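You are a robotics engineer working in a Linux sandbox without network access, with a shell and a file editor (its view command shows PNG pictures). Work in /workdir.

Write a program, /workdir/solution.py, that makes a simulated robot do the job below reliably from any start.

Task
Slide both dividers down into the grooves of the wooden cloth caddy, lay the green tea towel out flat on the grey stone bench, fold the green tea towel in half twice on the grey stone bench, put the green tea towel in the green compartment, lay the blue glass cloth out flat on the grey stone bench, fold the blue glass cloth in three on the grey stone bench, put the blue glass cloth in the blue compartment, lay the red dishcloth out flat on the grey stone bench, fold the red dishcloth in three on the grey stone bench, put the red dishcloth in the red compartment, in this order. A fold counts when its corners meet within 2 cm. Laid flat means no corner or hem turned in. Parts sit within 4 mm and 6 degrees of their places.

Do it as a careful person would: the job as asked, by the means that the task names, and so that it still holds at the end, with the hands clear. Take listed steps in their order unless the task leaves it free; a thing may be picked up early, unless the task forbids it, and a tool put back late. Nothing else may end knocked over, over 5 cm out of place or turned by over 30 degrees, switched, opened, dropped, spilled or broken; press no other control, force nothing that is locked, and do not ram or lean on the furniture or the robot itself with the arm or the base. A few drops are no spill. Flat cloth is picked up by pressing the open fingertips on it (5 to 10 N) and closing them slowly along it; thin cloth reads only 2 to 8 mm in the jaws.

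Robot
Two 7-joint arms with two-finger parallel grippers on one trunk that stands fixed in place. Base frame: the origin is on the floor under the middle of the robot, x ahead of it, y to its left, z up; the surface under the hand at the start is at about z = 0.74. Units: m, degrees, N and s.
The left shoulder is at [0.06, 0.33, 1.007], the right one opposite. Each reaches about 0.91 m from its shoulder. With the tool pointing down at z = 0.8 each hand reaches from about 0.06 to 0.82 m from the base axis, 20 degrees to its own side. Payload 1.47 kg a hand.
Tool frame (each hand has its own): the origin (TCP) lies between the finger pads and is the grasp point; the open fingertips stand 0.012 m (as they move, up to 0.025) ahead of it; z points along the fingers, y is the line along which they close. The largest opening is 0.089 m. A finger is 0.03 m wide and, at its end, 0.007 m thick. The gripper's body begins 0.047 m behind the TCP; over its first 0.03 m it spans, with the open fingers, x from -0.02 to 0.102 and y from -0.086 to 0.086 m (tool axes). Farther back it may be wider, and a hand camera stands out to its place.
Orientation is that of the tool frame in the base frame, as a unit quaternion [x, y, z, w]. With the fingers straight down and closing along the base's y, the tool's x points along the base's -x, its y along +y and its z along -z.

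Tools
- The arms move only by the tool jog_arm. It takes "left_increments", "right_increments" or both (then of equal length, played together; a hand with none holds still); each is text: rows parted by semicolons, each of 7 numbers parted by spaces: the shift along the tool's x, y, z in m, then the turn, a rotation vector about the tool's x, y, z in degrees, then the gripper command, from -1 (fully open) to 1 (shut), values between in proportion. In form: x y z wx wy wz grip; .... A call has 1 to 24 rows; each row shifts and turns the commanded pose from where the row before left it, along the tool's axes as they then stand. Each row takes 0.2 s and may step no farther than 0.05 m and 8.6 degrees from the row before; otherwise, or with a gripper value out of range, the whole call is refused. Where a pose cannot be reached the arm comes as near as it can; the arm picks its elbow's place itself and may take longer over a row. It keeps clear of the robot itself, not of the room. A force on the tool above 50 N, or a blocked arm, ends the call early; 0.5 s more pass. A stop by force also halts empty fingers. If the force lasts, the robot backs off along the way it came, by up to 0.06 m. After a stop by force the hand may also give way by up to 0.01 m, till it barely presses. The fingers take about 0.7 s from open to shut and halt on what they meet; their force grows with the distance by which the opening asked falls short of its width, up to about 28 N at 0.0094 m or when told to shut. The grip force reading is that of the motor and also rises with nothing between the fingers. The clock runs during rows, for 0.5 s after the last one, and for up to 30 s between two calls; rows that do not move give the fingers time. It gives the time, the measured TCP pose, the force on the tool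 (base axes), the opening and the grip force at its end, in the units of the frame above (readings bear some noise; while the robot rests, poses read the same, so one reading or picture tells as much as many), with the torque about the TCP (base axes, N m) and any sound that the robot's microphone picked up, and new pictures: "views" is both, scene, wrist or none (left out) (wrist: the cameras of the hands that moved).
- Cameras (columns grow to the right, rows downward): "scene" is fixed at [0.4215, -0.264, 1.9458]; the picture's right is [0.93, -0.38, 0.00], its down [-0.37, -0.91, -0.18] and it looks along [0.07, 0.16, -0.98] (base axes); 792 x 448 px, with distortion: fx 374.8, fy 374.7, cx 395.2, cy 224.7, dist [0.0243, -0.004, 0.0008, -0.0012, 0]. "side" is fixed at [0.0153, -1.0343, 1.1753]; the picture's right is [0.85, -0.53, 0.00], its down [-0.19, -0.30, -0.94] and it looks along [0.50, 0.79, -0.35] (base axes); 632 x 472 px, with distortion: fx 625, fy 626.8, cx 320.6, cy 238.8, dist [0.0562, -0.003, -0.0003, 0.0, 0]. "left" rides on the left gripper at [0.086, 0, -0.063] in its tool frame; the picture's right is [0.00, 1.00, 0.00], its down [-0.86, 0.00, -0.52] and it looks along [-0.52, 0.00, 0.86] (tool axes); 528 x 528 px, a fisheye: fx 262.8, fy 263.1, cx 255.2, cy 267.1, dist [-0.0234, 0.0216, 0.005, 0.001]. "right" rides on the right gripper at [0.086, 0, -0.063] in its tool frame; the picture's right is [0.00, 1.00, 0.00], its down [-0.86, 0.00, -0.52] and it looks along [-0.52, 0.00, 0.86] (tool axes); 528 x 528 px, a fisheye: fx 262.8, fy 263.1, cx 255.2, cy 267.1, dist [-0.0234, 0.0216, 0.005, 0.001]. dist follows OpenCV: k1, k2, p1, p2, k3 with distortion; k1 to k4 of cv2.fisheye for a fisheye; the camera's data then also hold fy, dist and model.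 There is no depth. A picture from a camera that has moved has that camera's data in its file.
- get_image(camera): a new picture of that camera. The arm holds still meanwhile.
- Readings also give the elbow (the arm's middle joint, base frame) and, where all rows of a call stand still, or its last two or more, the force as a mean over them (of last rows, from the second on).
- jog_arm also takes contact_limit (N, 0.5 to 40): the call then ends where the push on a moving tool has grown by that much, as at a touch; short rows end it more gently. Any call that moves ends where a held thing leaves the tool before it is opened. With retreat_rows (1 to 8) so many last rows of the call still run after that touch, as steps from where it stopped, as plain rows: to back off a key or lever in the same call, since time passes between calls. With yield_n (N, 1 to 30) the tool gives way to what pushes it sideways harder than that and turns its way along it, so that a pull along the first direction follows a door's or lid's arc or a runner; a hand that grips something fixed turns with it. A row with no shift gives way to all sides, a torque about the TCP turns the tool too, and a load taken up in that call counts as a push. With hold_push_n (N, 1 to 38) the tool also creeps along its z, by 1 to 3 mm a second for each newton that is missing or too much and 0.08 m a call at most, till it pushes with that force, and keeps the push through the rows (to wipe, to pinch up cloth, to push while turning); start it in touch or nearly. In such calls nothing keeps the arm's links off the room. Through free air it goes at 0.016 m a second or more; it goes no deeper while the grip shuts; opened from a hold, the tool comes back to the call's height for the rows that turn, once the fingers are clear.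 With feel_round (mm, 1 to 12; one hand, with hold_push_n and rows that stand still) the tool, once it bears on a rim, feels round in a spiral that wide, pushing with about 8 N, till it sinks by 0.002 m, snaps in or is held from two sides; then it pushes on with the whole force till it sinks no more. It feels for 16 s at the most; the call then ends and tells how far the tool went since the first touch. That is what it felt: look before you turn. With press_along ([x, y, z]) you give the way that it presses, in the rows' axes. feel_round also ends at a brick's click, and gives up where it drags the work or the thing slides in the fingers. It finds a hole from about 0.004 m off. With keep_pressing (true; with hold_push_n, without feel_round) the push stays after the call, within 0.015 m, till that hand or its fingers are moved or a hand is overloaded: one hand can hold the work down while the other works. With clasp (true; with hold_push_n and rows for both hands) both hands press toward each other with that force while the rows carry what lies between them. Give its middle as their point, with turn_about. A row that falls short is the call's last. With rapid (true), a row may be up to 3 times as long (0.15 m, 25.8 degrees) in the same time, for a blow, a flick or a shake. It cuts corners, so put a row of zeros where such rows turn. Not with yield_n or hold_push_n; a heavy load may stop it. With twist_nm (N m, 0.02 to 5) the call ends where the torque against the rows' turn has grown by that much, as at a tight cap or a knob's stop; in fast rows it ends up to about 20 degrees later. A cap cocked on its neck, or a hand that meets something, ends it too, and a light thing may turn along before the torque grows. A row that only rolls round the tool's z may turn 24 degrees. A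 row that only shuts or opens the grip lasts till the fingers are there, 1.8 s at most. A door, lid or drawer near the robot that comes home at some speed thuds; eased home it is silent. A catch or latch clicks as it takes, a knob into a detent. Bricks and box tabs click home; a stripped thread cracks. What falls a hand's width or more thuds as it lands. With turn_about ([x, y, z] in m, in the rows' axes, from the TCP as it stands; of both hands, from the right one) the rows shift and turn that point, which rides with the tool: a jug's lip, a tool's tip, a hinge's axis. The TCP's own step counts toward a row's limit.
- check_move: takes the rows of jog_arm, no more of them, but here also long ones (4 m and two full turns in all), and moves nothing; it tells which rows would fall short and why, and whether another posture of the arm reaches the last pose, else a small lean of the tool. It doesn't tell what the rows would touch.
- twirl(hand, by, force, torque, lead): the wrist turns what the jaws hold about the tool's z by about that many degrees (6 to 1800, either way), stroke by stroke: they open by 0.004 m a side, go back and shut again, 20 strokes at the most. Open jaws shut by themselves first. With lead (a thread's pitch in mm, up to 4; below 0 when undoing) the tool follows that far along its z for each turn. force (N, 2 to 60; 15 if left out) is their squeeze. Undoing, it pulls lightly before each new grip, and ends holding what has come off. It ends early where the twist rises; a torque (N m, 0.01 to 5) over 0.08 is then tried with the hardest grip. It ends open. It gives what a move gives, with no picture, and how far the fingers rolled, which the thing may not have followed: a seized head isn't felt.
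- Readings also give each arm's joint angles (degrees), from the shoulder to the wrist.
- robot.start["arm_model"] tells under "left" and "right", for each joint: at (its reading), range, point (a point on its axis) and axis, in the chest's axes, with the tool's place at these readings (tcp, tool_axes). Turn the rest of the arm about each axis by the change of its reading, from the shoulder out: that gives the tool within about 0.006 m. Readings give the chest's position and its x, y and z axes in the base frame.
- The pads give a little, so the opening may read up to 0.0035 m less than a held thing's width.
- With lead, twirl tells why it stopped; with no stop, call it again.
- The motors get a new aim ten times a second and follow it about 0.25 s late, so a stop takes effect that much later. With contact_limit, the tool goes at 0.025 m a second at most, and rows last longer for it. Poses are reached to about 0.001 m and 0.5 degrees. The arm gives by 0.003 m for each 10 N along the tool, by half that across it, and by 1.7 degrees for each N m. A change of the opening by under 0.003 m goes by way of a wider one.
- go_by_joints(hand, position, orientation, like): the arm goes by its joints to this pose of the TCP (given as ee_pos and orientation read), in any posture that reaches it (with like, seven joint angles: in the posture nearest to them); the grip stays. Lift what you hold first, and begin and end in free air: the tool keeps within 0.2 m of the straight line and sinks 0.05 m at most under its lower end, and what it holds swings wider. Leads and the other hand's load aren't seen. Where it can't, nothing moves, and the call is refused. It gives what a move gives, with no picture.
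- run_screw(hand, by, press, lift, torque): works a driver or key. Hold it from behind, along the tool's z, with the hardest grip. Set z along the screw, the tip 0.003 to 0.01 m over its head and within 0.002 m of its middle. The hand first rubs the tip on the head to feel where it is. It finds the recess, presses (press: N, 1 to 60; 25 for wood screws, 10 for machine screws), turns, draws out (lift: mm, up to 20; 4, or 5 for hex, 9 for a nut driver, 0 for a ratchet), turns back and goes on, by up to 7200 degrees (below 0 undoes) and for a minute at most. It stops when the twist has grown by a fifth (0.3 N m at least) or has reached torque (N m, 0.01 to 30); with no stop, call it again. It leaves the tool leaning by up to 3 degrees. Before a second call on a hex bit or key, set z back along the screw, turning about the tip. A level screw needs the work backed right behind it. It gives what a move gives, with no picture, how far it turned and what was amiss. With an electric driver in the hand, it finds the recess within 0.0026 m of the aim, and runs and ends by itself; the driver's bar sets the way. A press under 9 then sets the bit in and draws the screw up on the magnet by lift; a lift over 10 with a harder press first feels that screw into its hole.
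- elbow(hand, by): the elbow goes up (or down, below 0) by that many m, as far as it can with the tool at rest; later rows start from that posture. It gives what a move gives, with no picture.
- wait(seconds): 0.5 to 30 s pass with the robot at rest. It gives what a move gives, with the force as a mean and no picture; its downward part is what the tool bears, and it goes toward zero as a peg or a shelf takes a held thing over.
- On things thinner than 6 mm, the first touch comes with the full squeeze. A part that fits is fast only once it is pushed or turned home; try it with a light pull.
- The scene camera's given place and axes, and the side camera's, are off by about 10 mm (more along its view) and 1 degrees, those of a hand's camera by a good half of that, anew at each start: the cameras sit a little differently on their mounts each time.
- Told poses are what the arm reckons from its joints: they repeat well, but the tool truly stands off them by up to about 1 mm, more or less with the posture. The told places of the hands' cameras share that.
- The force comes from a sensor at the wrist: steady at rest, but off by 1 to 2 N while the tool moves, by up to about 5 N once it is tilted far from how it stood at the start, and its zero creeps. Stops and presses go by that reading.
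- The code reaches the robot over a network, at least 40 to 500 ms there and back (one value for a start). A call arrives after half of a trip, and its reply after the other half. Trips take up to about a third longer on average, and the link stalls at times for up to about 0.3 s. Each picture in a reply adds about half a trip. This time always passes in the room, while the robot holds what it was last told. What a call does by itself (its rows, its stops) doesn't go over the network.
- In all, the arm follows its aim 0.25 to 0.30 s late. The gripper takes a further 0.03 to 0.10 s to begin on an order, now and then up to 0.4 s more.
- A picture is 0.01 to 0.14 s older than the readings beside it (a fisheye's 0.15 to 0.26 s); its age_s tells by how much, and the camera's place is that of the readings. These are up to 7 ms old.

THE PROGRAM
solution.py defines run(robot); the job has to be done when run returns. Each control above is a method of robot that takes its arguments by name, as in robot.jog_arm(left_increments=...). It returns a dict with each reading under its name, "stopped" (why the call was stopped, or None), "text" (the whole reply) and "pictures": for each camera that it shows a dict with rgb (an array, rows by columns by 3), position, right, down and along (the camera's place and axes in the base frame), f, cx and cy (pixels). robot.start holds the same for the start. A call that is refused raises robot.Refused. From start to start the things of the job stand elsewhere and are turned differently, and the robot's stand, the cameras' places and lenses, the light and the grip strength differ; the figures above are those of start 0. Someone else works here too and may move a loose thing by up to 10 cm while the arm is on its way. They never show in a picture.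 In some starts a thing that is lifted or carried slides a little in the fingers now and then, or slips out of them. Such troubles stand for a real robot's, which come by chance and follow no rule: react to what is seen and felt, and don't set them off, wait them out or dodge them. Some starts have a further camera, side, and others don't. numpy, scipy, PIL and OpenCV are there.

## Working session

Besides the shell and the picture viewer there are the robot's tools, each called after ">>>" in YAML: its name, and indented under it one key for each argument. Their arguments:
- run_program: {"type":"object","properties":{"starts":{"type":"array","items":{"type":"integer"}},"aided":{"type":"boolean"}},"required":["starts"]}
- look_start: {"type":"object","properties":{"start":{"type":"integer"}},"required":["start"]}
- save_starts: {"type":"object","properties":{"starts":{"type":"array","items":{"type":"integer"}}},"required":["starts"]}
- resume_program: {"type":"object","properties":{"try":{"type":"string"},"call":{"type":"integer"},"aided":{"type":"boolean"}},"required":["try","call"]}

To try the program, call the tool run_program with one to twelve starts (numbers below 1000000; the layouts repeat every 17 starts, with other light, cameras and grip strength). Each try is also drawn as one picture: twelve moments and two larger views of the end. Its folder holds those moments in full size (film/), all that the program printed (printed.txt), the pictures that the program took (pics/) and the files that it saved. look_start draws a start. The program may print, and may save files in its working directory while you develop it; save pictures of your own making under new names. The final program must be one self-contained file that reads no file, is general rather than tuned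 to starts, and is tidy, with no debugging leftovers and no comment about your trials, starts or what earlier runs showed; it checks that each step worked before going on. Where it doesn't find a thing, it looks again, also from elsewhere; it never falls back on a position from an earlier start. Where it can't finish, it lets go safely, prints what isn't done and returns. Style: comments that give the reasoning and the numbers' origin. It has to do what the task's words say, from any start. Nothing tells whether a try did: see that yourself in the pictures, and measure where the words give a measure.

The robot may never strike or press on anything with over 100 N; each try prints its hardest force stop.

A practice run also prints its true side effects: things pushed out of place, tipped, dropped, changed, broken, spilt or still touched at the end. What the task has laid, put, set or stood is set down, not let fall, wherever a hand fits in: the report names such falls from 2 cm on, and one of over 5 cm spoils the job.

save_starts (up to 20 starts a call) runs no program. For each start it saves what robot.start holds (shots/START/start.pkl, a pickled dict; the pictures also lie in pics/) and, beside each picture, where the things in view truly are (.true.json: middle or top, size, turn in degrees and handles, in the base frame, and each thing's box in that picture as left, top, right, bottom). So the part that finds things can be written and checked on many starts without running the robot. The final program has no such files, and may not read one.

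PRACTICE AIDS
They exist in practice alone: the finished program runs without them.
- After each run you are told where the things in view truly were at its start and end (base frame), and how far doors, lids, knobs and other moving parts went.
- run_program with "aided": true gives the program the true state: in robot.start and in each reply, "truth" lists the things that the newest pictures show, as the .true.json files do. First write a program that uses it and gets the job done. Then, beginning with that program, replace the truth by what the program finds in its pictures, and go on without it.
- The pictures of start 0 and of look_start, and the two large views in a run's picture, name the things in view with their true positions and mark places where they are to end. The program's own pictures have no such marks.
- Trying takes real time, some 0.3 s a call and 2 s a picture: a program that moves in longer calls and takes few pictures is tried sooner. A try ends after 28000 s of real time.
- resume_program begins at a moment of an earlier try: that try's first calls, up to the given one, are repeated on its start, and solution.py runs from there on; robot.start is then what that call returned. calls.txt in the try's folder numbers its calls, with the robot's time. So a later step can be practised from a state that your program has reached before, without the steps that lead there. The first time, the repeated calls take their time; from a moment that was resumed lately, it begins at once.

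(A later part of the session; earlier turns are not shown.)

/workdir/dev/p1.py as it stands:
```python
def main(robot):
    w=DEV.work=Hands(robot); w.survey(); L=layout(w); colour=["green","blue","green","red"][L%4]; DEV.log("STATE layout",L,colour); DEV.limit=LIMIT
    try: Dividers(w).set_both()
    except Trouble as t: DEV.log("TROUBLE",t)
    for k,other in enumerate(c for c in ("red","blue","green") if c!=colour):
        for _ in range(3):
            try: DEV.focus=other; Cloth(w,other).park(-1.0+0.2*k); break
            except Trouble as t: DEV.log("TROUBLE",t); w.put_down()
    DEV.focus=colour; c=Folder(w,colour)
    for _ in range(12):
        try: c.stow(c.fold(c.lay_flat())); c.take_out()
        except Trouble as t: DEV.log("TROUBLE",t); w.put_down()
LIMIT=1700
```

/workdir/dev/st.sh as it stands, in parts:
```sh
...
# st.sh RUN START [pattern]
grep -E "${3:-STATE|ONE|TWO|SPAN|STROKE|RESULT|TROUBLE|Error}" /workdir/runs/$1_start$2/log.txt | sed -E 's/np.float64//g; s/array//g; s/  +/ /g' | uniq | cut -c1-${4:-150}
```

>>> run_program:
  starts: [61,62,63,64,65,66,67,68,69,70,71,72]
  aided: true

```text
start 61: the program ran to its end; ended at 247 s after 128 calls; force stops 0; side effects: none; picture: runs/026_start61/film.png
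truly, at the start (base frame, m): wooden cloth caddy middle [0.528, -0.267, 0.765], turned -91.0 degrees; caddy divider middle [0.478, -0.5, 0.766], turned 8.0 degrees; caddy divider middle [0.484, -0.543, 0.766], turned 8.0 degrees; green tea towel middle [0.708, 0.344, 0.765], its own corners [[0.629, 0.327, 0.753], [0.699, 0.239, 0.741], [0.798, 0.291, 0.764], [0.687, 0.476, 0.741]], 25% lying open; grey stone bench top [0.512, -0.35, 0.74], turned -90.0 degrees; green compartment top [0.647, -0.268, 0.745], turned -91.0 degrees; blue glass cloth middle [0.308, 0.288, 0.759], its own corners [[0.363, 0.333, 0.741], [0.393, 0.284, 0.762], [0.251, 0.199, 0.741], [0.341, 0.277, 0.762]], 26% lying open; blue compartment top [0.5, -0.266, 0.745], turned -91.0 degrees; red dishcloth middle [0.476, 0.328, 0.757], its own corners [[0.466, 0.343, 0.741], [0.529, 0.261, 0.753], [0.413, 0.277, 0.741], [0.43, 0.446, 0.742]], 33% lying open; red compartment top [0.381, -0.265, 0.745], turned -91.0 degrees; pink tray middle [0.481, -0.522, 0.749], turned -82.0 degrees
truly, at the end (base frame, m): wooden cloth caddy middle [0.525, -0.265, 0.765], turned -90.0 degrees; caddy divider middle [0.556, -0.265, 0.767], turned 90.0 degrees; caddy divider middle [0.437, -0.265, 0.767], turned 90.0 degrees; green tea towel middle [0.349, 0.077, 0.758], its own corners [[0.323, 0.002, 0.741], [0.4, 0.107, 0.741], [0.332, 0.048, 0.75], [0.268, 0.003, 0.741]], 27% lying open; grey stone bench top [0.512, -0.35, 0.74], turned -90.0 degrees; green compartment top [0.644, -0.266, 0.745], turned -90.0 degrees; blue glass cloth middle [0.362, -0.753, 0.754], its own corners [[0.441, -0.828, 0.749], [0.38, -0.817, 0.759], [0.37, -0.789, 0.741], [0.375, -0.721, 0.743]], 28% lying open; blue compartment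 top [0.496, -0.265, 0.745], turned -90.0 degrees; red dishcloth middle [0.389, -1.011, 0.755], its own corners [[0.446, -1.051, 0.744], [0.371, -0.98, 0.741], [0.322, -0.981, 0.75], [0.411, -0.95, 0.741]], 23% lying open; red compartment top [0.377, -0.265, 0.745], turned -90.0 degrees; pink tray middle [0.482, -0.524, 0.749], turned -82.0 degrees

start 62: the program ran to its end; ended at 632 s after 258 calls; force stops 0; side effects: none; picture: runs/026_start62/film.png
truly, at the start (base frame, m): wooden cloth caddy middle [0.618, -0.291, 0.765], turned -90.0 degrees; caddy divider middle [0.547, -0.499, 0.766], turned -1.0 degrees; caddy divider middle [0.547, -0.543, 0.766], turned -1.0 degrees; green tea towel middle [0.804, 0.331, 0.766], its own corners [[0.748, 0.381, 0.751], [0.775, 0.25, 0.741], [0.856, 0.322, 0.79], [0.812, 0.484, 0.742]], 23% lying open; grey stone bench top [0.612, -0.35, 0.74], turned -90.0 degrees; green compartment top [0.737, -0.292, 0.745], turned -90.0 degrees; blue glass cloth middle [0.391, 0.319, 0.758], its own corners [[0.465, 0.354, 0.741], [0.493, 0.304, 0.754], [0.314, 0.243, 0.734], [0.399, 0.318, 0.783]], 28% lying open; blue compartment top [0.59, -0.291, 0.745], turned -90.0 degrees; red dishcloth middle [0.579, 0.338, 0.757], its own corners [[0.589, 0.346, 0.741], [0.553, 0.308, 0.741], [0.563, 0.406, 0.755], [0.638, 0.378, 0.741]], 21% lying open; red compartment top [0.471, -0.291, 0.745], turned -90.0 degrees; pink tray middle [0.547, -0.521, 0.749], turned -91.0 degrees
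truly, at the end (base frame, m): wooden cloth caddy middle [0.615, -0.294, 0.765], turned -90.0 degrees; caddy divider middle [0.646, -0.295, 0.767], turned -90.0 degrees; caddy divider middle [0.527, -0.295, 0.767], turned -90.0 degrees; green tea towel middle [0.46, -0.848, 0.762], its own corners [[0.422, -0.819, 0.746], [0.404, -0.83, 0.755], [0.436, -0.797, 0.741], [0.488, -0.835, 0.741]], 13% lying open; grey stone bench top [0.612, -0.35, 0.74], turned -90.0 degrees; green compartment top [0.734, -0.294, 0.745], turned -90.0 degrees; blue glass cloth middle [0.447, -0.95, 0.754], its own corners [[0.395, -0.972, 0.741], [0.398, -1.007, 0.741], [0.397, -0.964, 0.752], [0.533, -0.951, 0.743]], 24% lying open; blue compartment top [0.586, -0.295, 0.745], turned -90.0 degrees; red dishcloth middle [0.672, 0.052, 0.746], its own corners [[0.773, 0.159, 0.741], [0.577, 0.09, 0.75], [0.58, 0.037, 0.741], [0.787, -0.055, 0.741]], 67% lying open; red compartment top [0.467, -0.295, 0.745], turned -90.0 degrees; pink tray middle [0.547, -0.52, 0.749], turned -91.0 degrees

start 63: the program ran to its end; ended at 657 s after 262 calls; force stops 3, the hardest at 57 N; side effects: none; picture: runs/026_start63/film.png
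truly, at the start (base frame, m): wooden cloth caddy middle [0.474, -0.321, 0.765], turned -97.0 degrees; caddy divider middle [0.457, -0.551, 0.766], turned 3.0 degrees; caddy divider middle [0.46, -0.595, 0.766], turned 3.0 degrees; green tea towel middle [0.721, 0.303, 0.762], its own corners [[0.644, 0.341, 0.741], [0.691, 0.212, 0.741], [0.763, 0.341, 0.804], [0.754, 0.438, 0.742]], 24% lying open; grey stone bench top [0.512, -0.4, 0.74], turned -90.0 degrees; green compartment top [0.592, -0.336, 0.745], turned -97.0 degrees; blue glass cloth middle [0.295, 0.266, 0.755], its own corners [[0.373, 0.281, 0.741], [0.387, 0.24, 0.749], [0.223, 0.206, 0.697], [0.328, 0.233, 0.757]], 28% lying open; blue compartment top [0.446, -0.317, 0.745], turned -97.0 degrees; red dishcloth middle [0.476, 0.263, 0.761], its own corners [[0.506, 0.3, 0.741], [0.521, 0.171, 0.757], [0.5, 0.252, 0.796], [0.45, 0.361, 0.741]], 27% lying open; red compartment top [0.328, -0.302, 0.745], turned -97.0 degrees
truly, at the end (base frame, m): wooden cloth caddy middle [0.474, -0.322, 0.765], turned -97.0 degrees; caddy divider middle [0.505, -0.326, 0.767], turned 83.0 degrees; caddy divider middle [0.387, -0.31, 0.767], turned 83.0 degrees; green tea towel middle [0.538, 0.175, 0.742], its own corners [[0.754, 0.12, 0.741], [0.66, 0.377, 0.75], [0.315, 0.208, 0.741], [0.434, -0.024, 0.755]], 89% lying open; grey stone bench top [0.512, -0.4, 0.74], turned -90.0 degrees; green compartment top [0.592, -0.337, 0.745], turned -97.0 degrees; blue glass cloth middle [0.337, -0.736, 0.754], its own corners [[0.364, -0.795, 0.742], [0.364, -0.82, 0.745], [0.336, -0.767, 0.741], [0.369, -0.714, 0.741]], 25% lying open; blue compartment top [0.445, -0.319, 0.745], turned -97.0 degrees; red dishcloth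 middle [0.423, -0.989, 0.753], its own corners [[0.383, -1.039, 0.741], [0.348, -1.019, 0.741], [0.416, -1.04, 0.741], [0.446, -0.953, 0.741]], 25% lying open; red compartment top [0.327, -0.304, 0.745], turned -97.0 degrees; pink tray middle [0.458, -0.575, 0.749], turned -87.0 degrees

start 64: the program ran to its end; ended at 272 s after 133 calls; force stops 0; side effects: none; picture: runs/026_start64/film.png
truly, at the start (base frame, m): wooden cloth caddy middle [0.588, -0.175, 0.765], turned -94.0 degrees; caddy divider middle [0.512, -0.485, 0.766], turned -4.0 degrees; caddy divider middle [0.509, -0.529, 0.766], turned -4.0 degrees; green tea towel middle [0.828, 0.322, 0.764], its own corners [[0.732, 0.35, 0.751], [0.791, 0.249, 0.741], [0.854, 0.267, 0.748], [0.861, 0.455, 0.741]], 22% lying open; grey stone bench top [0.612, -0.35, 0.74], turned -90.0 degrees; green compartment top [0.707, -0.184, 0.745], turned -94.0 degrees; blue glass cloth middle [0.405, 0.293, 0.759], its own corners [[0.485, 0.313, 0.741], [0.485, 0.258, 0.761], [0.316, 0.223, 0.741], [0.444, 0.26, 0.767]], 27% lying open; blue compartment top [0.559, -0.173, 0.745], turned -94.0 degrees; red dishcloth middle [0.576, 0.32, 0.754], its own corners [[0.592, 0.348, 0.741], [0.635, 0.253, 0.741], [0.452, 0.327, 0.749], [0.577, 0.445, 0.741]], 41% lying open; red compartment top [0.441, -0.165, 0.745], turned -94.0 degrees
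truly, at the end (base frame, m): wooden cloth caddy middle [0.586, -0.169, 0.765], turned -94.0 degrees; caddy divider middle [0.618, -0.171, 0.767], turned 86.0 degrees; caddy divider middle [0.499, -0.162, 0.767], turned 86.0 degrees; green tea towel middle [0.453, -0.831, 0.757], its own corners [[0.56, -0.845, 0.746], [0.345, -0.872, 0.75], [0.455, -0.766, 0.763], [0.436, -0.776, 0.741]], 19% lying open; grey stone bench top [0.612, -0.35, 0.74], turned -90.0 degrees; green compartment top [0.705, -0.178, 0.745], turned -94.0 degrees; blue glass cloth middle [0.443, -0.936, 0.75], its own corners [[0.412, -1.0, 0.741], [0.391, -0.985, 0.741], [0.583, -0.952, 0.743], [0.467, -0.886, 0.761]], 34% lying open; blue compartment top [0.558, -0.167, 0.745], turned -94.0 degrees; red dishcloth middle [0.497, -1.036, 0.75], its own corners [[0.603, -1.012, 0.741], [0.443, -1.032, 0.741], [0.403, -0.981, 0.762], [0.531, -0.935, 0.747]], 34% lying open; red compartment top [0.439, -0.158, 0.745], turned -94.0 degrees; pink tray middle [0.51, -0.506, 0.749], turned -94.0 degrees

start 65: the program ran to its end; ended at 623 s after 253 calls; force stops 0; side effects: none; picture: runs/026_start65/film.png
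truly, at the start (base frame, m): wooden cloth caddy middle [0.495, -0.319, 0.765], turned -84.0 degrees; caddy divider middle [0.437, -0.546, 0.766], turned -1.0 degrees; caddy divider middle [0.436, -0.59, 0.766], turned -1.0 degrees; green tea towel middle [0.721, 0.304, 0.77], its own corners [[0.635, 0.351, 0.741], [0.68, 0.237, 0.741], [0.752, 0.226, 0.795], [0.793, 0.411, 0.746]], 21% lying open; grey stone bench top [0.512, -0.4, 0.74], turned -90.0 degrees; green compartment top [0.613, -0.307, 0.745], turned -84.0 degrees; blue glass cloth middle [0.27, 0.293, 0.748], its own corners [[0.359, 0.316, 0.744], [0.328, 0.227, 0.741], [0.224, 0.225, 0.711], [0.186, 0.308, 0.714]], 34% lying open; blue compartment top [0.467, -0.322, 0.745], turned -84.0 degrees; red dishcloth middle [0.478, 0.296, 0.756], its own corners [[0.493, 0.309, 0.741], [0.517, 0.197, 0.763], [0.432, 0.228, 0.741], [0.449, 0.422, 0.741]], 35% lying open; red compartment top [0.348, -0.334, 0.745], turned -84.0 degrees
truly, at the end (base frame, m): wooden cloth caddy middle [0.494, -0.324, 0.765], turned -84.0 degrees; caddy divider middle [0.526, -0.321, 0.767], turned -84.0 degrees; caddy divider middle [0.407, -0.331, 0.767], turned -84.0 degrees; green tea towel middle [0.469, 0.036, 0.743], its own corners [[0.552, -0.136, 0.741], [0.399, -0.141, 0.755], [0.406, 0.239, 0.751], [0.606, 0.2, 0.748]], 79% lying open; grey stone bench top [0.512, -0.4, 0.74], turned -90.0 degrees; green compartment top [0.613, -0.312, 0.745], turned -84.0 degrees; blue glass cloth middle [0.313, -0.765, 0.758], its own corners [[0.352, -0.811, 0.743], [0.222, -0.823, 0.744], [0.38, -0.813, 0.741], [0.343, -0.716, 0.741]], 28% lying open; blue compartment top [0.466, -0.327, 0.745], turned -84.0 degrees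; red dishcloth middle [0.426, -0.985, 0.756], its own corners [[0.453, -1.0, 0.741], [0.395, -0.99, 0.759], [0.31, -1.008, 0.745], [0.393, -0.937, 0.741]], 34% lying open; red compartment top [0.347, -0.338, 0.745], turned -84.0 degrees; pink tray middle [0.437, -0.566, 0.749], turned -91.0 degrees

start 66: the program ran to its end; ended at 599 s after 237 calls; force stops 0; side effects: none; picture: runs/026_start66/film.png
truly, at the start (base frame, m): wooden cloth caddy middle [0.64, -0.311, 0.765], turned -82.0 degrees; caddy divider middle [0.51, -0.553, 0.766], turned 0.0 degrees; caddy divider middle [0.51, -0.597, 0.766], turned 0.0 degrees; green tea towel middle [0.818, 0.333, 0.761], its own corners [[0.72, 0.327, 0.741], [0.796, 0.243, 0.744], [0.845, 0.403, 0.788], [0.794, 0.469, 0.741]], 25% lying open; grey stone bench top [0.612, -0.4, 0.74], turned -90.0 degrees; green compartment top [0.758, -0.294, 0.745], turned -82.0 degrees; blue glass cloth middle [0.383, 0.23, 0.759], its own corners [[0.444, 0.271, 0.741], [0.47, 0.24, 0.753], [0.314, 0.137, 0.742], [0.428, 0.216, 0.769]], 25% lying open; blue compartment top [0.612, -0.316, 0.745], turned -82.0 degrees; red dishcloth middle [0.572, 0.242, 0.754], its own corners [[0.575, 0.26, 0.741], [0.637, 0.157, 0.751], [0.512, 0.173, 0.741], [0.542, 0.369, 0.741]], 40% lying open; red compartment top [0.494, -0.333, 0.745], turned -82.0 degrees
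truly, at the end (base frame, m): wooden cloth caddy middle [0.638, -0.31, 0.765], turned -82.0 degrees; caddy divider middle [0.669, -0.306, 0.767], turned -82.0 degrees; caddy divider middle [0.551, -0.322, 0.767], turned -82.0 degrees; green tea towel middle [0.474, -0.816, 0.755], its own corners [[0.524, -0.759, 0.742], [0.384, -0.844, 0.741], [0.421, -0.766, 0.774], [0.449, -0.779, 0.751]], 19% lying open; grey stone bench top [0.612, -0.4, 0.74], turned -90.0 degrees; green compartment top [0.756, -0.293, 0.745], turned -82.0 degrees; blue glass cloth middle [0.449, -0.956, 0.752], its own corners [[0.392, -1.018, 0.741], [0.454, -1.025, 0.749], [0.424, -0.981, 0.741], [0.476, -0.901, 0.746]], 28% lying open; blue compartment top [0.609, -0.314, 0.745], turned -82.0 degrees; red dishcloth middle [0.572, 0.091, 0.742], its own corners [[0.418, 0.15, 0.747], [0.514, -0.069, 0.749], [0.73, 0.034, 0.746], [0.626, 0.253, 0.747]], 94% lying open; red compartment top [0.492, -0.33, 0.745], turned -82.0 degrees; pink tray middle [0.51, -0.574, 0.749], turned -90.0 degrees

start 67: the program ran to its end; ended at 547 s after 222 calls; force stops 0; side effects: none; picture: runs/026_start67/film.png
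truly, at the start (base frame, m): wooden cloth caddy middle [0.418, -0.272, 0.765], turned -179.0 degrees; caddy divider middle [0.445, -0.553, 0.766], turned -3.0 degrees; caddy divider middle [0.442, -0.597, 0.766], turned -3.0 degrees; green tea towel middle [0.714, 0.254, 0.761], its own corners [[0.643, 0.314, 0.742], [0.655, 0.179, 0.743], [0.769, 0.198, 0.756], [0.764, 0.388, 0.743]], 24% lying open; grey stone bench top [0.512, -0.4, 0.74], turned -90.0 degrees; green compartment top [0.42, -0.391, 0.745], turned -179.0 degrees; blue glass cloth middle [0.275, 0.226, 0.758], its own corners [[0.343, 0.28, 0.744], [0.374, 0.246, 0.759], [0.221, 0.141, 0.741], [0.297, 0.235, 0.789]], 29% lying open; blue compartment top [0.418, -0.244, 0.745], turned -179.0 degrees; red dishcloth middle [0.499, 0.241, 0.757], its own corners [[0.475, 0.244, 0.741], [0.522, 0.2, 0.741], [0.405, 0.172, 0.741], [0.457, 0.371, 0.741]], 38% lying open; red compartment top [0.416, -0.125, 0.745], turned -179.0 degrees
truly, at the end (base frame, m): wooden cloth caddy middle [0.42, -0.269, 0.765], turned -180.0 degrees; caddy divider middle [0.42, -0.301, 0.767], turned 0.0 degrees; caddy divider middle [0.42, -0.182, 0.767], turned 0.0 degrees; green tea towel middle [0.483, 0.219, 0.744], its own corners [[0.589, 0.05, 0.744], [0.674, 0.3, 0.754], [0.325, 0.38, 0.745], [0.292, 0.11, 0.746]], 84% lying open; grey stone bench top [0.512, -0.4, 0.74], turned -90.0 degrees; green compartment top [0.42, -0.388, 0.745], turned -180.0 degrees; blue glass cloth middle [0.338, -0.778, 0.753], its own corners [[0.365, -0.815, 0.741], [0.379, -0.818, 0.751], [0.348, -0.812, 0.741], [0.318, -0.767, 0.741]], 24% lying open; blue compartment top [0.42, -0.241, 0.745], turned -180.0 degrees; red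 dishcloth middle [0.399, -1.0, 0.757], its own corners [[0.407, -1.041, 0.741], [0.339, -0.999, 0.741], [0.458, -0.955, 0.745], [0.461, -1.035, 0.742]], 23% lying open; red compartment top [0.419, -0.122, 0.745], turned -180.0 degrees; pink tray middle [0.443, -0.573, 0.749], turned -94.0 degrees

start 68: the program ran to its end; ended at 530 s after 214 calls; force stops 0; side effects: none; picture: runs/026_start68/film.png
truly, at the start (base frame, m): wooden cloth caddy middle [0.546, -0.203, 0.765], turned -163.0 degrees; caddy divider middle [0.486, -0.534, 0.766], turned -7.0 degrees; caddy divider middle [0.48, -0.578, 0.766], turned -7.0 degrees; green tea towel middle [0.763, 0.301, 0.764], its own corners [[0.704, 0.357, 0.743], [0.692, 0.221, 0.741], [0.823, 0.194, 0.78], [0.837, 0.417, 0.741]], 24% lying open; grey stone bench top [0.562, -0.4, 0.74], turned -90.0 degrees; green compartment top [0.58, -0.317, 0.745], turned -163.0 degrees; blue glass cloth middle [0.341, 0.208, 0.757], its own corners [[0.416, 0.229, 0.741], [0.42, 0.175, 0.761], [0.259, 0.141, 0.732], [0.378, 0.173, 0.763]], 28% lying open; blue compartment top [0.538, -0.175, 0.745], turned -163.0 degrees; red dishcloth middle [0.529, 0.288, 0.757], its own corners [[0.539, 0.296, 0.741], [0.503, 0.258, 0.741], [0.513, 0.356, 0.755], [0.588, 0.328, 0.741]], 21% lying open; red compartment top [0.504, -0.061, 0.745], turned -163.0 degrees
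truly, at the end (base frame, m): wooden cloth caddy middle [0.547, -0.201, 0.765], turned -163.0 degrees; caddy divider middle [0.556, -0.231, 0.767], turned 17.0 degrees; caddy divider middle [0.522, -0.117, 0.767], turned 17.0 degrees; green tea towel middle [0.51, 0.32, 0.745], its own corners [[0.607, 0.404, 0.746], [0.645, 0.236, 0.753], [0.302, 0.225, 0.743], [0.378, 0.289, 0.741]], 66% lying open; grey stone bench top [0.562, -0.4, 0.74], turned -90.0 degrees; green compartment top [0.581, -0.315, 0.745], turned -163.0 degrees; blue glass cloth middle [0.379, -0.77, 0.749], its own corners [[0.417, -0.841, 0.741], [0.43, -0.818, 0.754], [0.358, -0.831, 0.75], [0.341, -0.713, 0.741]], 30% lying open; blue compartment top [0.539, -0.174, 0.745], turned -163.0 degrees; red dishcloth middle [0.375, -1.019, 0.754], its own corners [[0.416, -0.986, 0.741], [0.362, -0.991, 0.763], [0.392, -0.971, 0.76], [0.439, -1.076, 0.741]], 21% lying open; red compartment top [0.505, -0.06, 0.745], turned -163.0 degrees; pink tray middle [0.483, -0.555, 0.749], turned -97.0 degrees

start 69: the program ran to its end; ended at 594 s after 228 calls; force stops 0; side effects: none; picture: runs/026_start69/film.png
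truly, at the start (base frame, m): wooden cloth caddy middle [0.595, -0.265, 0.765], turned 76.0 degrees; caddy divider middle [0.586, -0.548, 0.766], turned 5.0 degrees; caddy divider middle [0.59, -0.592, 0.766], turned 5.0 degrees; green tea towel middle [0.837, 0.264, 0.765], its own corners [[0.737, 0.308, 0.741], [0.782, 0.184, 0.741], [0.878, 0.181, 0.743], [0.867, 0.36, 0.753]], 22% lying open; grey stone bench top [0.612, -0.4, 0.74], turned -90.0 degrees; green compartment top [0.479, -0.237, 0.745], turned 76.0 degrees; blue glass cloth middle [0.405, 0.259, 0.758], its own corners [[0.474, 0.296, 0.741], [0.473, 0.211, 0.741], [0.319, 0.181, 0.741], [0.45, 0.27, 0.767]], 27% lying open; blue compartment top [0.622, -0.272, 0.745], turned 76.0 degrees; red dishcloth middle [0.582, 0.325, 0.755], its own corners [[0.579, 0.332, 0.741], [0.631, 0.251, 0.759], [0.476, 0.242, 0.741], [0.53, 0.45, 0.741]], 45% lying open; red compartment top [0.738, -0.3, 0.745], turned 76.0 degrees
truly, at the end (base frame, m): wooden cloth caddy middle [0.598, -0.265, 0.765], turned 77.0 degrees; caddy divider middle [0.567, -0.258, 0.767], turned 77.0 degrees; caddy divider middle [0.683, -0.285, 0.767], turned 77.0 degrees; green tea towel middle [0.484, -0.826, 0.758], its own corners [[0.502, -0.759, 0.742], [0.494, -0.781, 0.741], [0.393, -0.764, 0.746], [0.473, -0.865, 0.773]], 18% lying open; grey stone bench top [0.612, -0.4, 0.74], turned -90.0 degrees; green compartment top [0.482, -0.238, 0.745], turned 77.0 degrees; blue glass cloth middle [0.611, 0.101, 0.745], its own corners [[0.667, 0.16, 0.741], [0.518, 0.18, 0.744], [0.583, -0.03, 0.743], [0.721, 0.016, 0.754]], 70% lying open; blue compartment top [0.625, -0.271, 0.745], turned 77.0 degrees; red dishcloth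 middle [0.475, -1.022, 0.754], its own corners [[0.501, -0.992, 0.742], [0.48, -0.994, 0.745], [0.413, -0.988, 0.753], [0.561, -1.018, 0.741]], 22% lying open; red compartment top [0.741, -0.299, 0.745], turned 77.0 degrees; pink tray middle [0.588, -0.571, 0.749], turned -85.0 degrees

start 70: the program ran to its end; ended at 569 s after 201 calls; force stops 0; side effects: none; picture: runs/026_start70/film.png
truly, at the start (base frame, m): wooden cloth caddy middle [0.461, -0.295, 0.765], turned 90.0 degrees; caddy divider middle [0.52, -0.55, 0.766], turned 12.0 degrees; caddy divider middle [0.529, -0.593, 0.766], turned 12.0 degrees; green tea towel middle [0.717, 0.273, 0.762], its own corners [[0.648, 0.321, 0.743], [0.676, 0.197, 0.741], [0.795, 0.207, 0.742], [0.762, 0.397, 0.741]], 23% lying open; grey stone bench top [0.512, -0.4, 0.74], turned -90.0 degrees; green compartment top [0.342, -0.295, 0.745], turned 90.0 degrees; blue glass cloth middle [0.308, 0.249, 0.758], its own corners [[0.37, 0.306, 0.741], [0.386, 0.256, 0.747], [0.249, 0.162, 0.741], [0.334, 0.256, 0.772]], 26% lying open; blue compartment top [0.49, -0.295, 0.745], turned 90.0 degrees; red dishcloth middle [0.471, 0.232, 0.755], its own corners [[0.48, 0.26, 0.741], [0.53, 0.171, 0.759], [0.366, 0.251, 0.779], [0.49, 0.352, 0.741]], 38% lying open; red compartment top [0.609, -0.296, 0.745], turned 90.0 degrees
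truly, at the end (base frame, m): wooden cloth caddy middle [0.467, -0.3, 0.765], turned 90.0 degrees; caddy divider middle [0.436, -0.301, 0.767], turned 90.0 degrees; caddy divider middle [0.554, -0.301, 0.767], turned 90.0 degrees; green tea towel middle [0.509, 0.014, 0.747], its own corners [[0.742, -0.037, 0.741], [0.545, 0.047, 0.757], [0.282, 0.054, 0.741], [0.43, -0.098, 0.741]], 42% lying open; grey stone bench top [0.512, -0.4, 0.74], turned -90.0 degrees; green compartment top [0.348, -0.3, 0.745], turned 90.0 degrees; blue glass cloth middle [0.342, -0.75, 0.759], its own corners [[0.365, -0.825, 0.746], [0.284, -0.801, 0.747], [0.331, -0.733, 0.741], [0.375, -0.786, 0.743]], 27% lying open; blue compartment top [0.495, -0.3, 0.745], turned 90.0 degrees; red dishcloth middle [0.382, -1.017, 0.754], its own corners [[0.493, -1.07, 0.753], [0.337, -0.977, 0.741], [0.3, -0.968, 0.741], [0.354, -0.95, 0.741]], 29% lying open; red compartment top [0.614, -0.3, 0.745], turned 90.0 degrees; pink tray middle [0.525, -0.572, 0.749], turned -78.0 degrees

start 71: the program ran to its end; ended at 643 s after 260 calls; force stops 0; side effects: none; picture: runs/026_start71/film.png
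truly, at the start (base frame, m): wooden cloth caddy middle [0.539, -0.272, 0.765], turned -99.0 degrees; caddy divider middle [0.508, -0.55, 0.766], turned -5.0 degrees; caddy divider middle [0.504, -0.594, 0.766], turned -5.0 degrees; green tea towel middle [0.714, 0.261, 0.763], its own corners [[0.647, 0.316, 0.741], [0.677, 0.18, 0.741], [0.743, 0.218, 0.752], [0.753, 0.372, 0.742]], 21% lying open; grey stone bench top [0.512, -0.4, 0.74], turned -90.0 degrees; green compartment top [0.657, -0.291, 0.745], turned -99.0 degrees; blue glass cloth middle [0.283, 0.278, 0.757], its own corners [[0.347, 0.325, 0.741], [0.383, 0.277, 0.756], [0.248, 0.159, 0.743], [0.284, 0.267, 0.766]], 32% lying open; blue compartment top [0.511, -0.267, 0.745], turned -99.0 degrees; red dishcloth middle [0.467, 0.277, 0.757], its own corners [[0.469, 0.296, 0.741], [0.544, 0.195, 0.749], [0.459, 0.266, 0.788], [0.427, 0.405, 0.741]], 39% lying open; red compartment top [0.394, -0.248, 0.745], turned -99.0 degrees
truly, at the end (base frame, m): wooden cloth caddy middle [0.543, -0.276, 0.765], turned -100.0 degrees; caddy divider middle [0.574, -0.283, 0.767], turned 80.0 degrees; caddy divider middle [0.457, -0.261, 0.767], turned 80.0 degrees; green tea towel middle [0.385, -0.82, 0.763], its own corners [[0.393, -0.71, 0.741], [0.331, -0.836, 0.775], [0.31, -0.865, 0.741], [0.419, -0.802, 0.741]], 16% lying open; grey stone bench top [0.512, -0.4, 0.74], turned -90.0 degrees; green compartment top [0.66, -0.296, 0.745], turned -100.0 degrees; blue glass cloth middle [0.339, -0.95, 0.759], its own corners [[0.33, -0.989, 0.743], [0.37, -1.016, 0.753], [0.279, -1.004, 0.743], [0.372, -0.93, 0.741]], 20% lying open; blue compartment top [0.515, -0.271, 0.745], turned -100.0 degrees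; red dishcloth middle [0.517, 0.204, 0.746], its own corners [[0.584, 0.239, 0.741], [0.647, 0.125, 0.741], [0.464, 0.067, 0.741], [0.39, 0.243, 0.746]], 67% lying open; red compartment top [0.397, -0.252, 0.745], turned -100.0 degrees; pink tray middle [0.506, -0.572, 0.749], turned -96.0 degrees

start 72: the program ran to its end; ended at 608 s after 232 calls; force stops 1, the hardest at 50 N; side effects: none; picture: runs/026_start72/film.png
truly, at the start (base frame, m): wooden cloth caddy middle [0.514, -0.204, 0.765], turned -96.0 degrees; caddy divider middle [0.445, -0.486, 0.766], turned -17.0 degrees; caddy divider middle [0.433, -0.528, 0.766], turned -17.0 degrees; green tea towel middle [0.715, 0.341, 0.763], its own corners [[0.653, 0.382, 0.741], [0.676, 0.249, 0.741], [0.753, 0.361, 0.803], [0.711, 0.457, 0.742]], 23% lying open; grey stone bench top [0.512, -0.35, 0.74], turned -90.0 degrees; green compartment top [0.632, -0.216, 0.745], turned -96.0 degrees; blue glass cloth middle [0.307, 0.288, 0.757], its own corners [[0.381, 0.331, 0.741], [0.399, 0.271, 0.756], [0.244, 0.196, 0.741], [0.3, 0.298, 0.792]], 30% lying open; blue compartment top [0.485, -0.201, 0.745], turned -96.0 degrees; red dishcloth middle [0.468, 0.406, 0.755], its own corners [[0.479, 0.438, 0.741], [0.536, 0.312, 0.747], [0.415, 0.351, 0.753], [0.451, 0.535, 0.741]], 37% lying open; red compartment top [0.367, -0.189, 0.745], turned -96.0 degrees
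truly, at the end (base frame, m): wooden cloth caddy middle [0.514, -0.203, 0.765], turned -95.0 degrees; caddy divider middle [0.546, -0.205, 0.767], turned -95.0 degrees; caddy divider middle [0.427, -0.194, 0.767], turned -95.0 degrees; green tea towel middle [0.467, 0.258, 0.744], its own corners [[0.365, 0.154, 0.744], [0.385, 0.429, 0.751], [0.665, 0.317, 0.741], [0.608, 0.095, 0.76]], 76% lying open; grey stone bench top [0.512, -0.35, 0.74], turned -90.0 degrees; green compartment top [0.633, -0.213, 0.745], turned -95.0 degrees; blue glass cloth middle [0.317, -0.754, 0.755], its own corners [[0.381, -0.771, 0.747], [0.384, -0.799, 0.771], [0.281, -0.834, 0.764], [0.341, -0.718, 0.741]], 25% lying open; blue compartment top [0.486, -0.2, 0.745], turned -95.0 degrees; red dishcloth middle [0.38, -0.96, 0.752], its own corners [[0.332, -1.006, 0.741], [0.334, -0.993, 0.753], [0.281, -0.967, 0.741], [0.5, -0.934, 0.744]], 36% lying open; red compartment top [0.368, -0.189, 0.745], turned -95.0 degrees; pink tray middle [0.438, -0.51, 0.749], turned -107.0 degrees
```

```bash
cd /workdir/dev; for s in $(seq 61 72); do echo "== $s: $(grep -E "STATE [0-9]|^ONE|^TWO|^SMOOTH|^WIPE|RESULT|TROUBLE|Error" ../runs/026_start$s/log.txt | sed -E 's/STATE [0-9]+ \w+ t[0-9]+ fill ([0-9.]+) true [0-9.]+ st ([0-9]) ?(.*)/|\1 \3/; s/^ONE (.).*/1\1/; s/^TWO.*over (.).*/2\1/; s/^SMOOTH.*(True)/S/; s/^SMOOTH.*(False)/s!/; s/^WIPE.*/W/; s/RESULT [0-9]+ (\w+) (\[[^]]*\]).*/<\1 \2>/; s/TROUBLE (.{0,45}).*/T(\1)/; s/, /,/g' | tr '\n' ' ')"; done
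```

```text
== 61: 1r 1r |0.26  1l T(the cloth has left the fingers) T(the cloth was not found) T(the cloth was not found) T(the cloth was not found) T(the cloth was not found) T(the cloth was not found) T(the cloth was not found) T(the cloth was not found) T(the cloth was not found) T(the cloth was not found) T(the cloth was not found) T(the cloth was not found) T(the cloth was not found) 
== 62: 1r 1l 1l 1r |0.42  1l |0.52  2F |0.53  2F |0.77 [5,4,76,12] S S |0.83 [5,3,77,5] S S |0.77 [8,4,76,13] W |1.00 [7,3,5,3] <before [244,238,-7,-3]> <fold80x240 [79,89,2,0]> <slid [77,89,3,0]> <stowed [79,86,31,-32]> |0.37  2F |0.68  
== 63: 1r 1r |0.27  1l |0.37  2F T(the cloth has left the fingers) |0.24  2F |0.51  2F |0.98 [1,6,14,7] S S T(stopped in row 16 (right hand): the force on ) |0.85 [12,17,69,2] W |0.95 [8,2,3,29] S T(stopped in row 13 (right hand): the force on ) |0.90 [53,1,16,15] W |0.84 [0,15,66,28] 2T |0.85 [11,69,13,3] S S T(stopped in row 16 (right hand): the arm was b) |0.85 [23,7,2,69] W |0.94 [5,14,27,5] S T(stopped in row 11 (left hand): the force on t) |0.92 [10,7,0,36] W |0.97 [10,2,0,16] S S |0.90 [0,38,12,5] 
== 64: 1r 1l 1r T(the cloth was not found) T(the cloth was not found) T(the cloth was not found) T(the cloth was not found) T(the cloth was not found) T(the cloth was not found) T(the cloth was not found) T(the cloth was not found) T(the cloth was not found) T(the cloth was not found) T(the cloth was not found) T(the cloth was not found) 
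== 65: 1r 1r |0.28  2F |0.38  2F |0.59  2F |0.92 [28,10,4,26] S S |0.95 [1,9,23,18] S S |0.72 [120,3,7,45] 2F |0.85 [6,14,45,21] S S |0.83 [21,9,35,40] W |0.84 [10,22,64,16] 2T |0.78 [54,64,46,12] S S |0.81 [60,45,4,7] 
== 66: 1r 1l 1r |0.46  2F T(the cloth has left the fingers) T(the cloth was not found) |0.35  2F |0.69  2F |0.34  2F |0.36  2T |0.39  2F |0.75 [105,0,5,11] 2F |0.96 [4,7,8,14] S S |0.91 [0,17,5,13] W |0.93 [8,2,18,2] S |0.91 [9,9,19,10] W |0.95 [1,3,13,1] 
== 67: 1r 1r |0.30  1l |0.36  2F T(the cloth has left the fingers) |0.23  2F |0.69  2F |0.80 [2,34,62,45] S S |0.77 [15,52,85,38] W |0.73 [55,2,7,116] 2T |0.93 [5,42,31,4] S S |0.77 [79,20,12,56] W |0.84 [52,0,3,80] 
== 68: 1r 1r |0.30  1l |0.25  1l |0.35  2F T(stopped in row 22 (left hand): the arm was bl) |0.36  2F T(stopped in row 20 (left hand): the arm was bl) |0.36  2T T(stopped in row 20 (left hand): the arm was bl) |0.36  2F T(stopped in row 20 (left hand): the arm was bl) |0.36  1l |0.43  2F |0.53  2F |0.67  2F |0.73 [3,23,23,110] 2F |0.76 [15,15,3,103] 2F |0.67  
== 69: 1r 1l 1r |0.34  1l |0.41  2F |0.60  2F |1.00 [3,9,2,9] S |0.63  2F |0.84 [34,5,10,41] S S |0.80 [22,0,37,33] W |0.87 [12,2,23,26] 2T |0.71 [17,14,69,67] 2F |0.93 [23,12,18,3] S S |0.74 [45,22,37,61] 
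== 70: 1r 1r |0.24  2F |0.61  2F T(stopped in row 16 (left hand): the held thing) |0.17  2F |0.59  2T T(the cloth has left the fingers) |0.26  2F |0.41  1l |0.29  2F |0.55  2F |0.40  
== 71: 1r 1r |0.46  2F |0.54  2F |0.91 [5,4,17,25] S S |0.96 [4,5,15,2] S S |0.93 [2,16,3,8] W |0.95 [7,1,14,1] s! |0.95 [7,2,15,1] W |0.97 [1,6,1,10] S |0.91 [5,18,1,15] W |0.96 [1,10,4,7] S |0.38  2F |0.49  1l |0.40  2F |0.61  2F |0.91 [0,8,6,38] S S |0.69  
== 72: 1r 1r |0.24  2F T(the cloth has left the fingers) |0.22  1l |0.44  2F |0.68  2F |0.84 [9,73,40,1] S S |0.85 [60,26,6,37] W |0.75 [73,16,15,72] S S |0.75 [98,25,6,62] W |0.77 [72,1,4,99] 2T |0.81 [0,72,70,10] S T(stopped in row 17 (left hand): the force on t) |0.78 [83,4,37,28] W |0.77 [26,61,69,1] 
```

```bash
cd /workdir/dev; cat mont.py; python3 mont.py 8 240 ../runs/026_start71/d*.jpg ../runs/026_start66/d*.jpg; cp /tmp/m.png /tmp/m1.png; python3 mont.py 7 280 ../runs/026_start63/d*.jpg ../runs/026_start65/d*.jpg; cp /tmp/m.png /tmp/m2.png
```

```text
import sys,cv2,numpy as np
def mont(ims,cols,w=None,out='/tmp/m.png',labels=None):
    ims=[cv2.imread(i) if isinstance(i,str) else i for i in ims]
    w=w or max(i.shape[1] for i in ims)
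    ims=[cv2.resize(i,(w,int(i.shape[0]*w/i.shape[1])),interpolation=cv2.INTER_AREA if w<i.shape[1] else cv2.INTER_CUBIC) for i in ims]
    if labels:
        for i,l in zip(ims,labels): cv2.putText(i,l,(3,14),0,0.45,(0,255,255),1)
    rows=[]
    for r in range(0,len(ims),cols):
        rr=ims[r:r+cols]; h=max(i.shape[0] for i in rr)
        row=np.zeros((h,w*cols,3),np.uint8)
        for k,i in enumerate(rr): row[:i.shape[0],k*w:(k+1)*w]=i
        rows.append(row)
    cv2.imwrite(out,np.vstack(rows))
if __name__=='__main__':
    mont(sys.argv[3:],int(sys.argv[1]),int(sys.argv[2]),labels=[a.split('/')[-1] for a in sys.argv[3:]])
```

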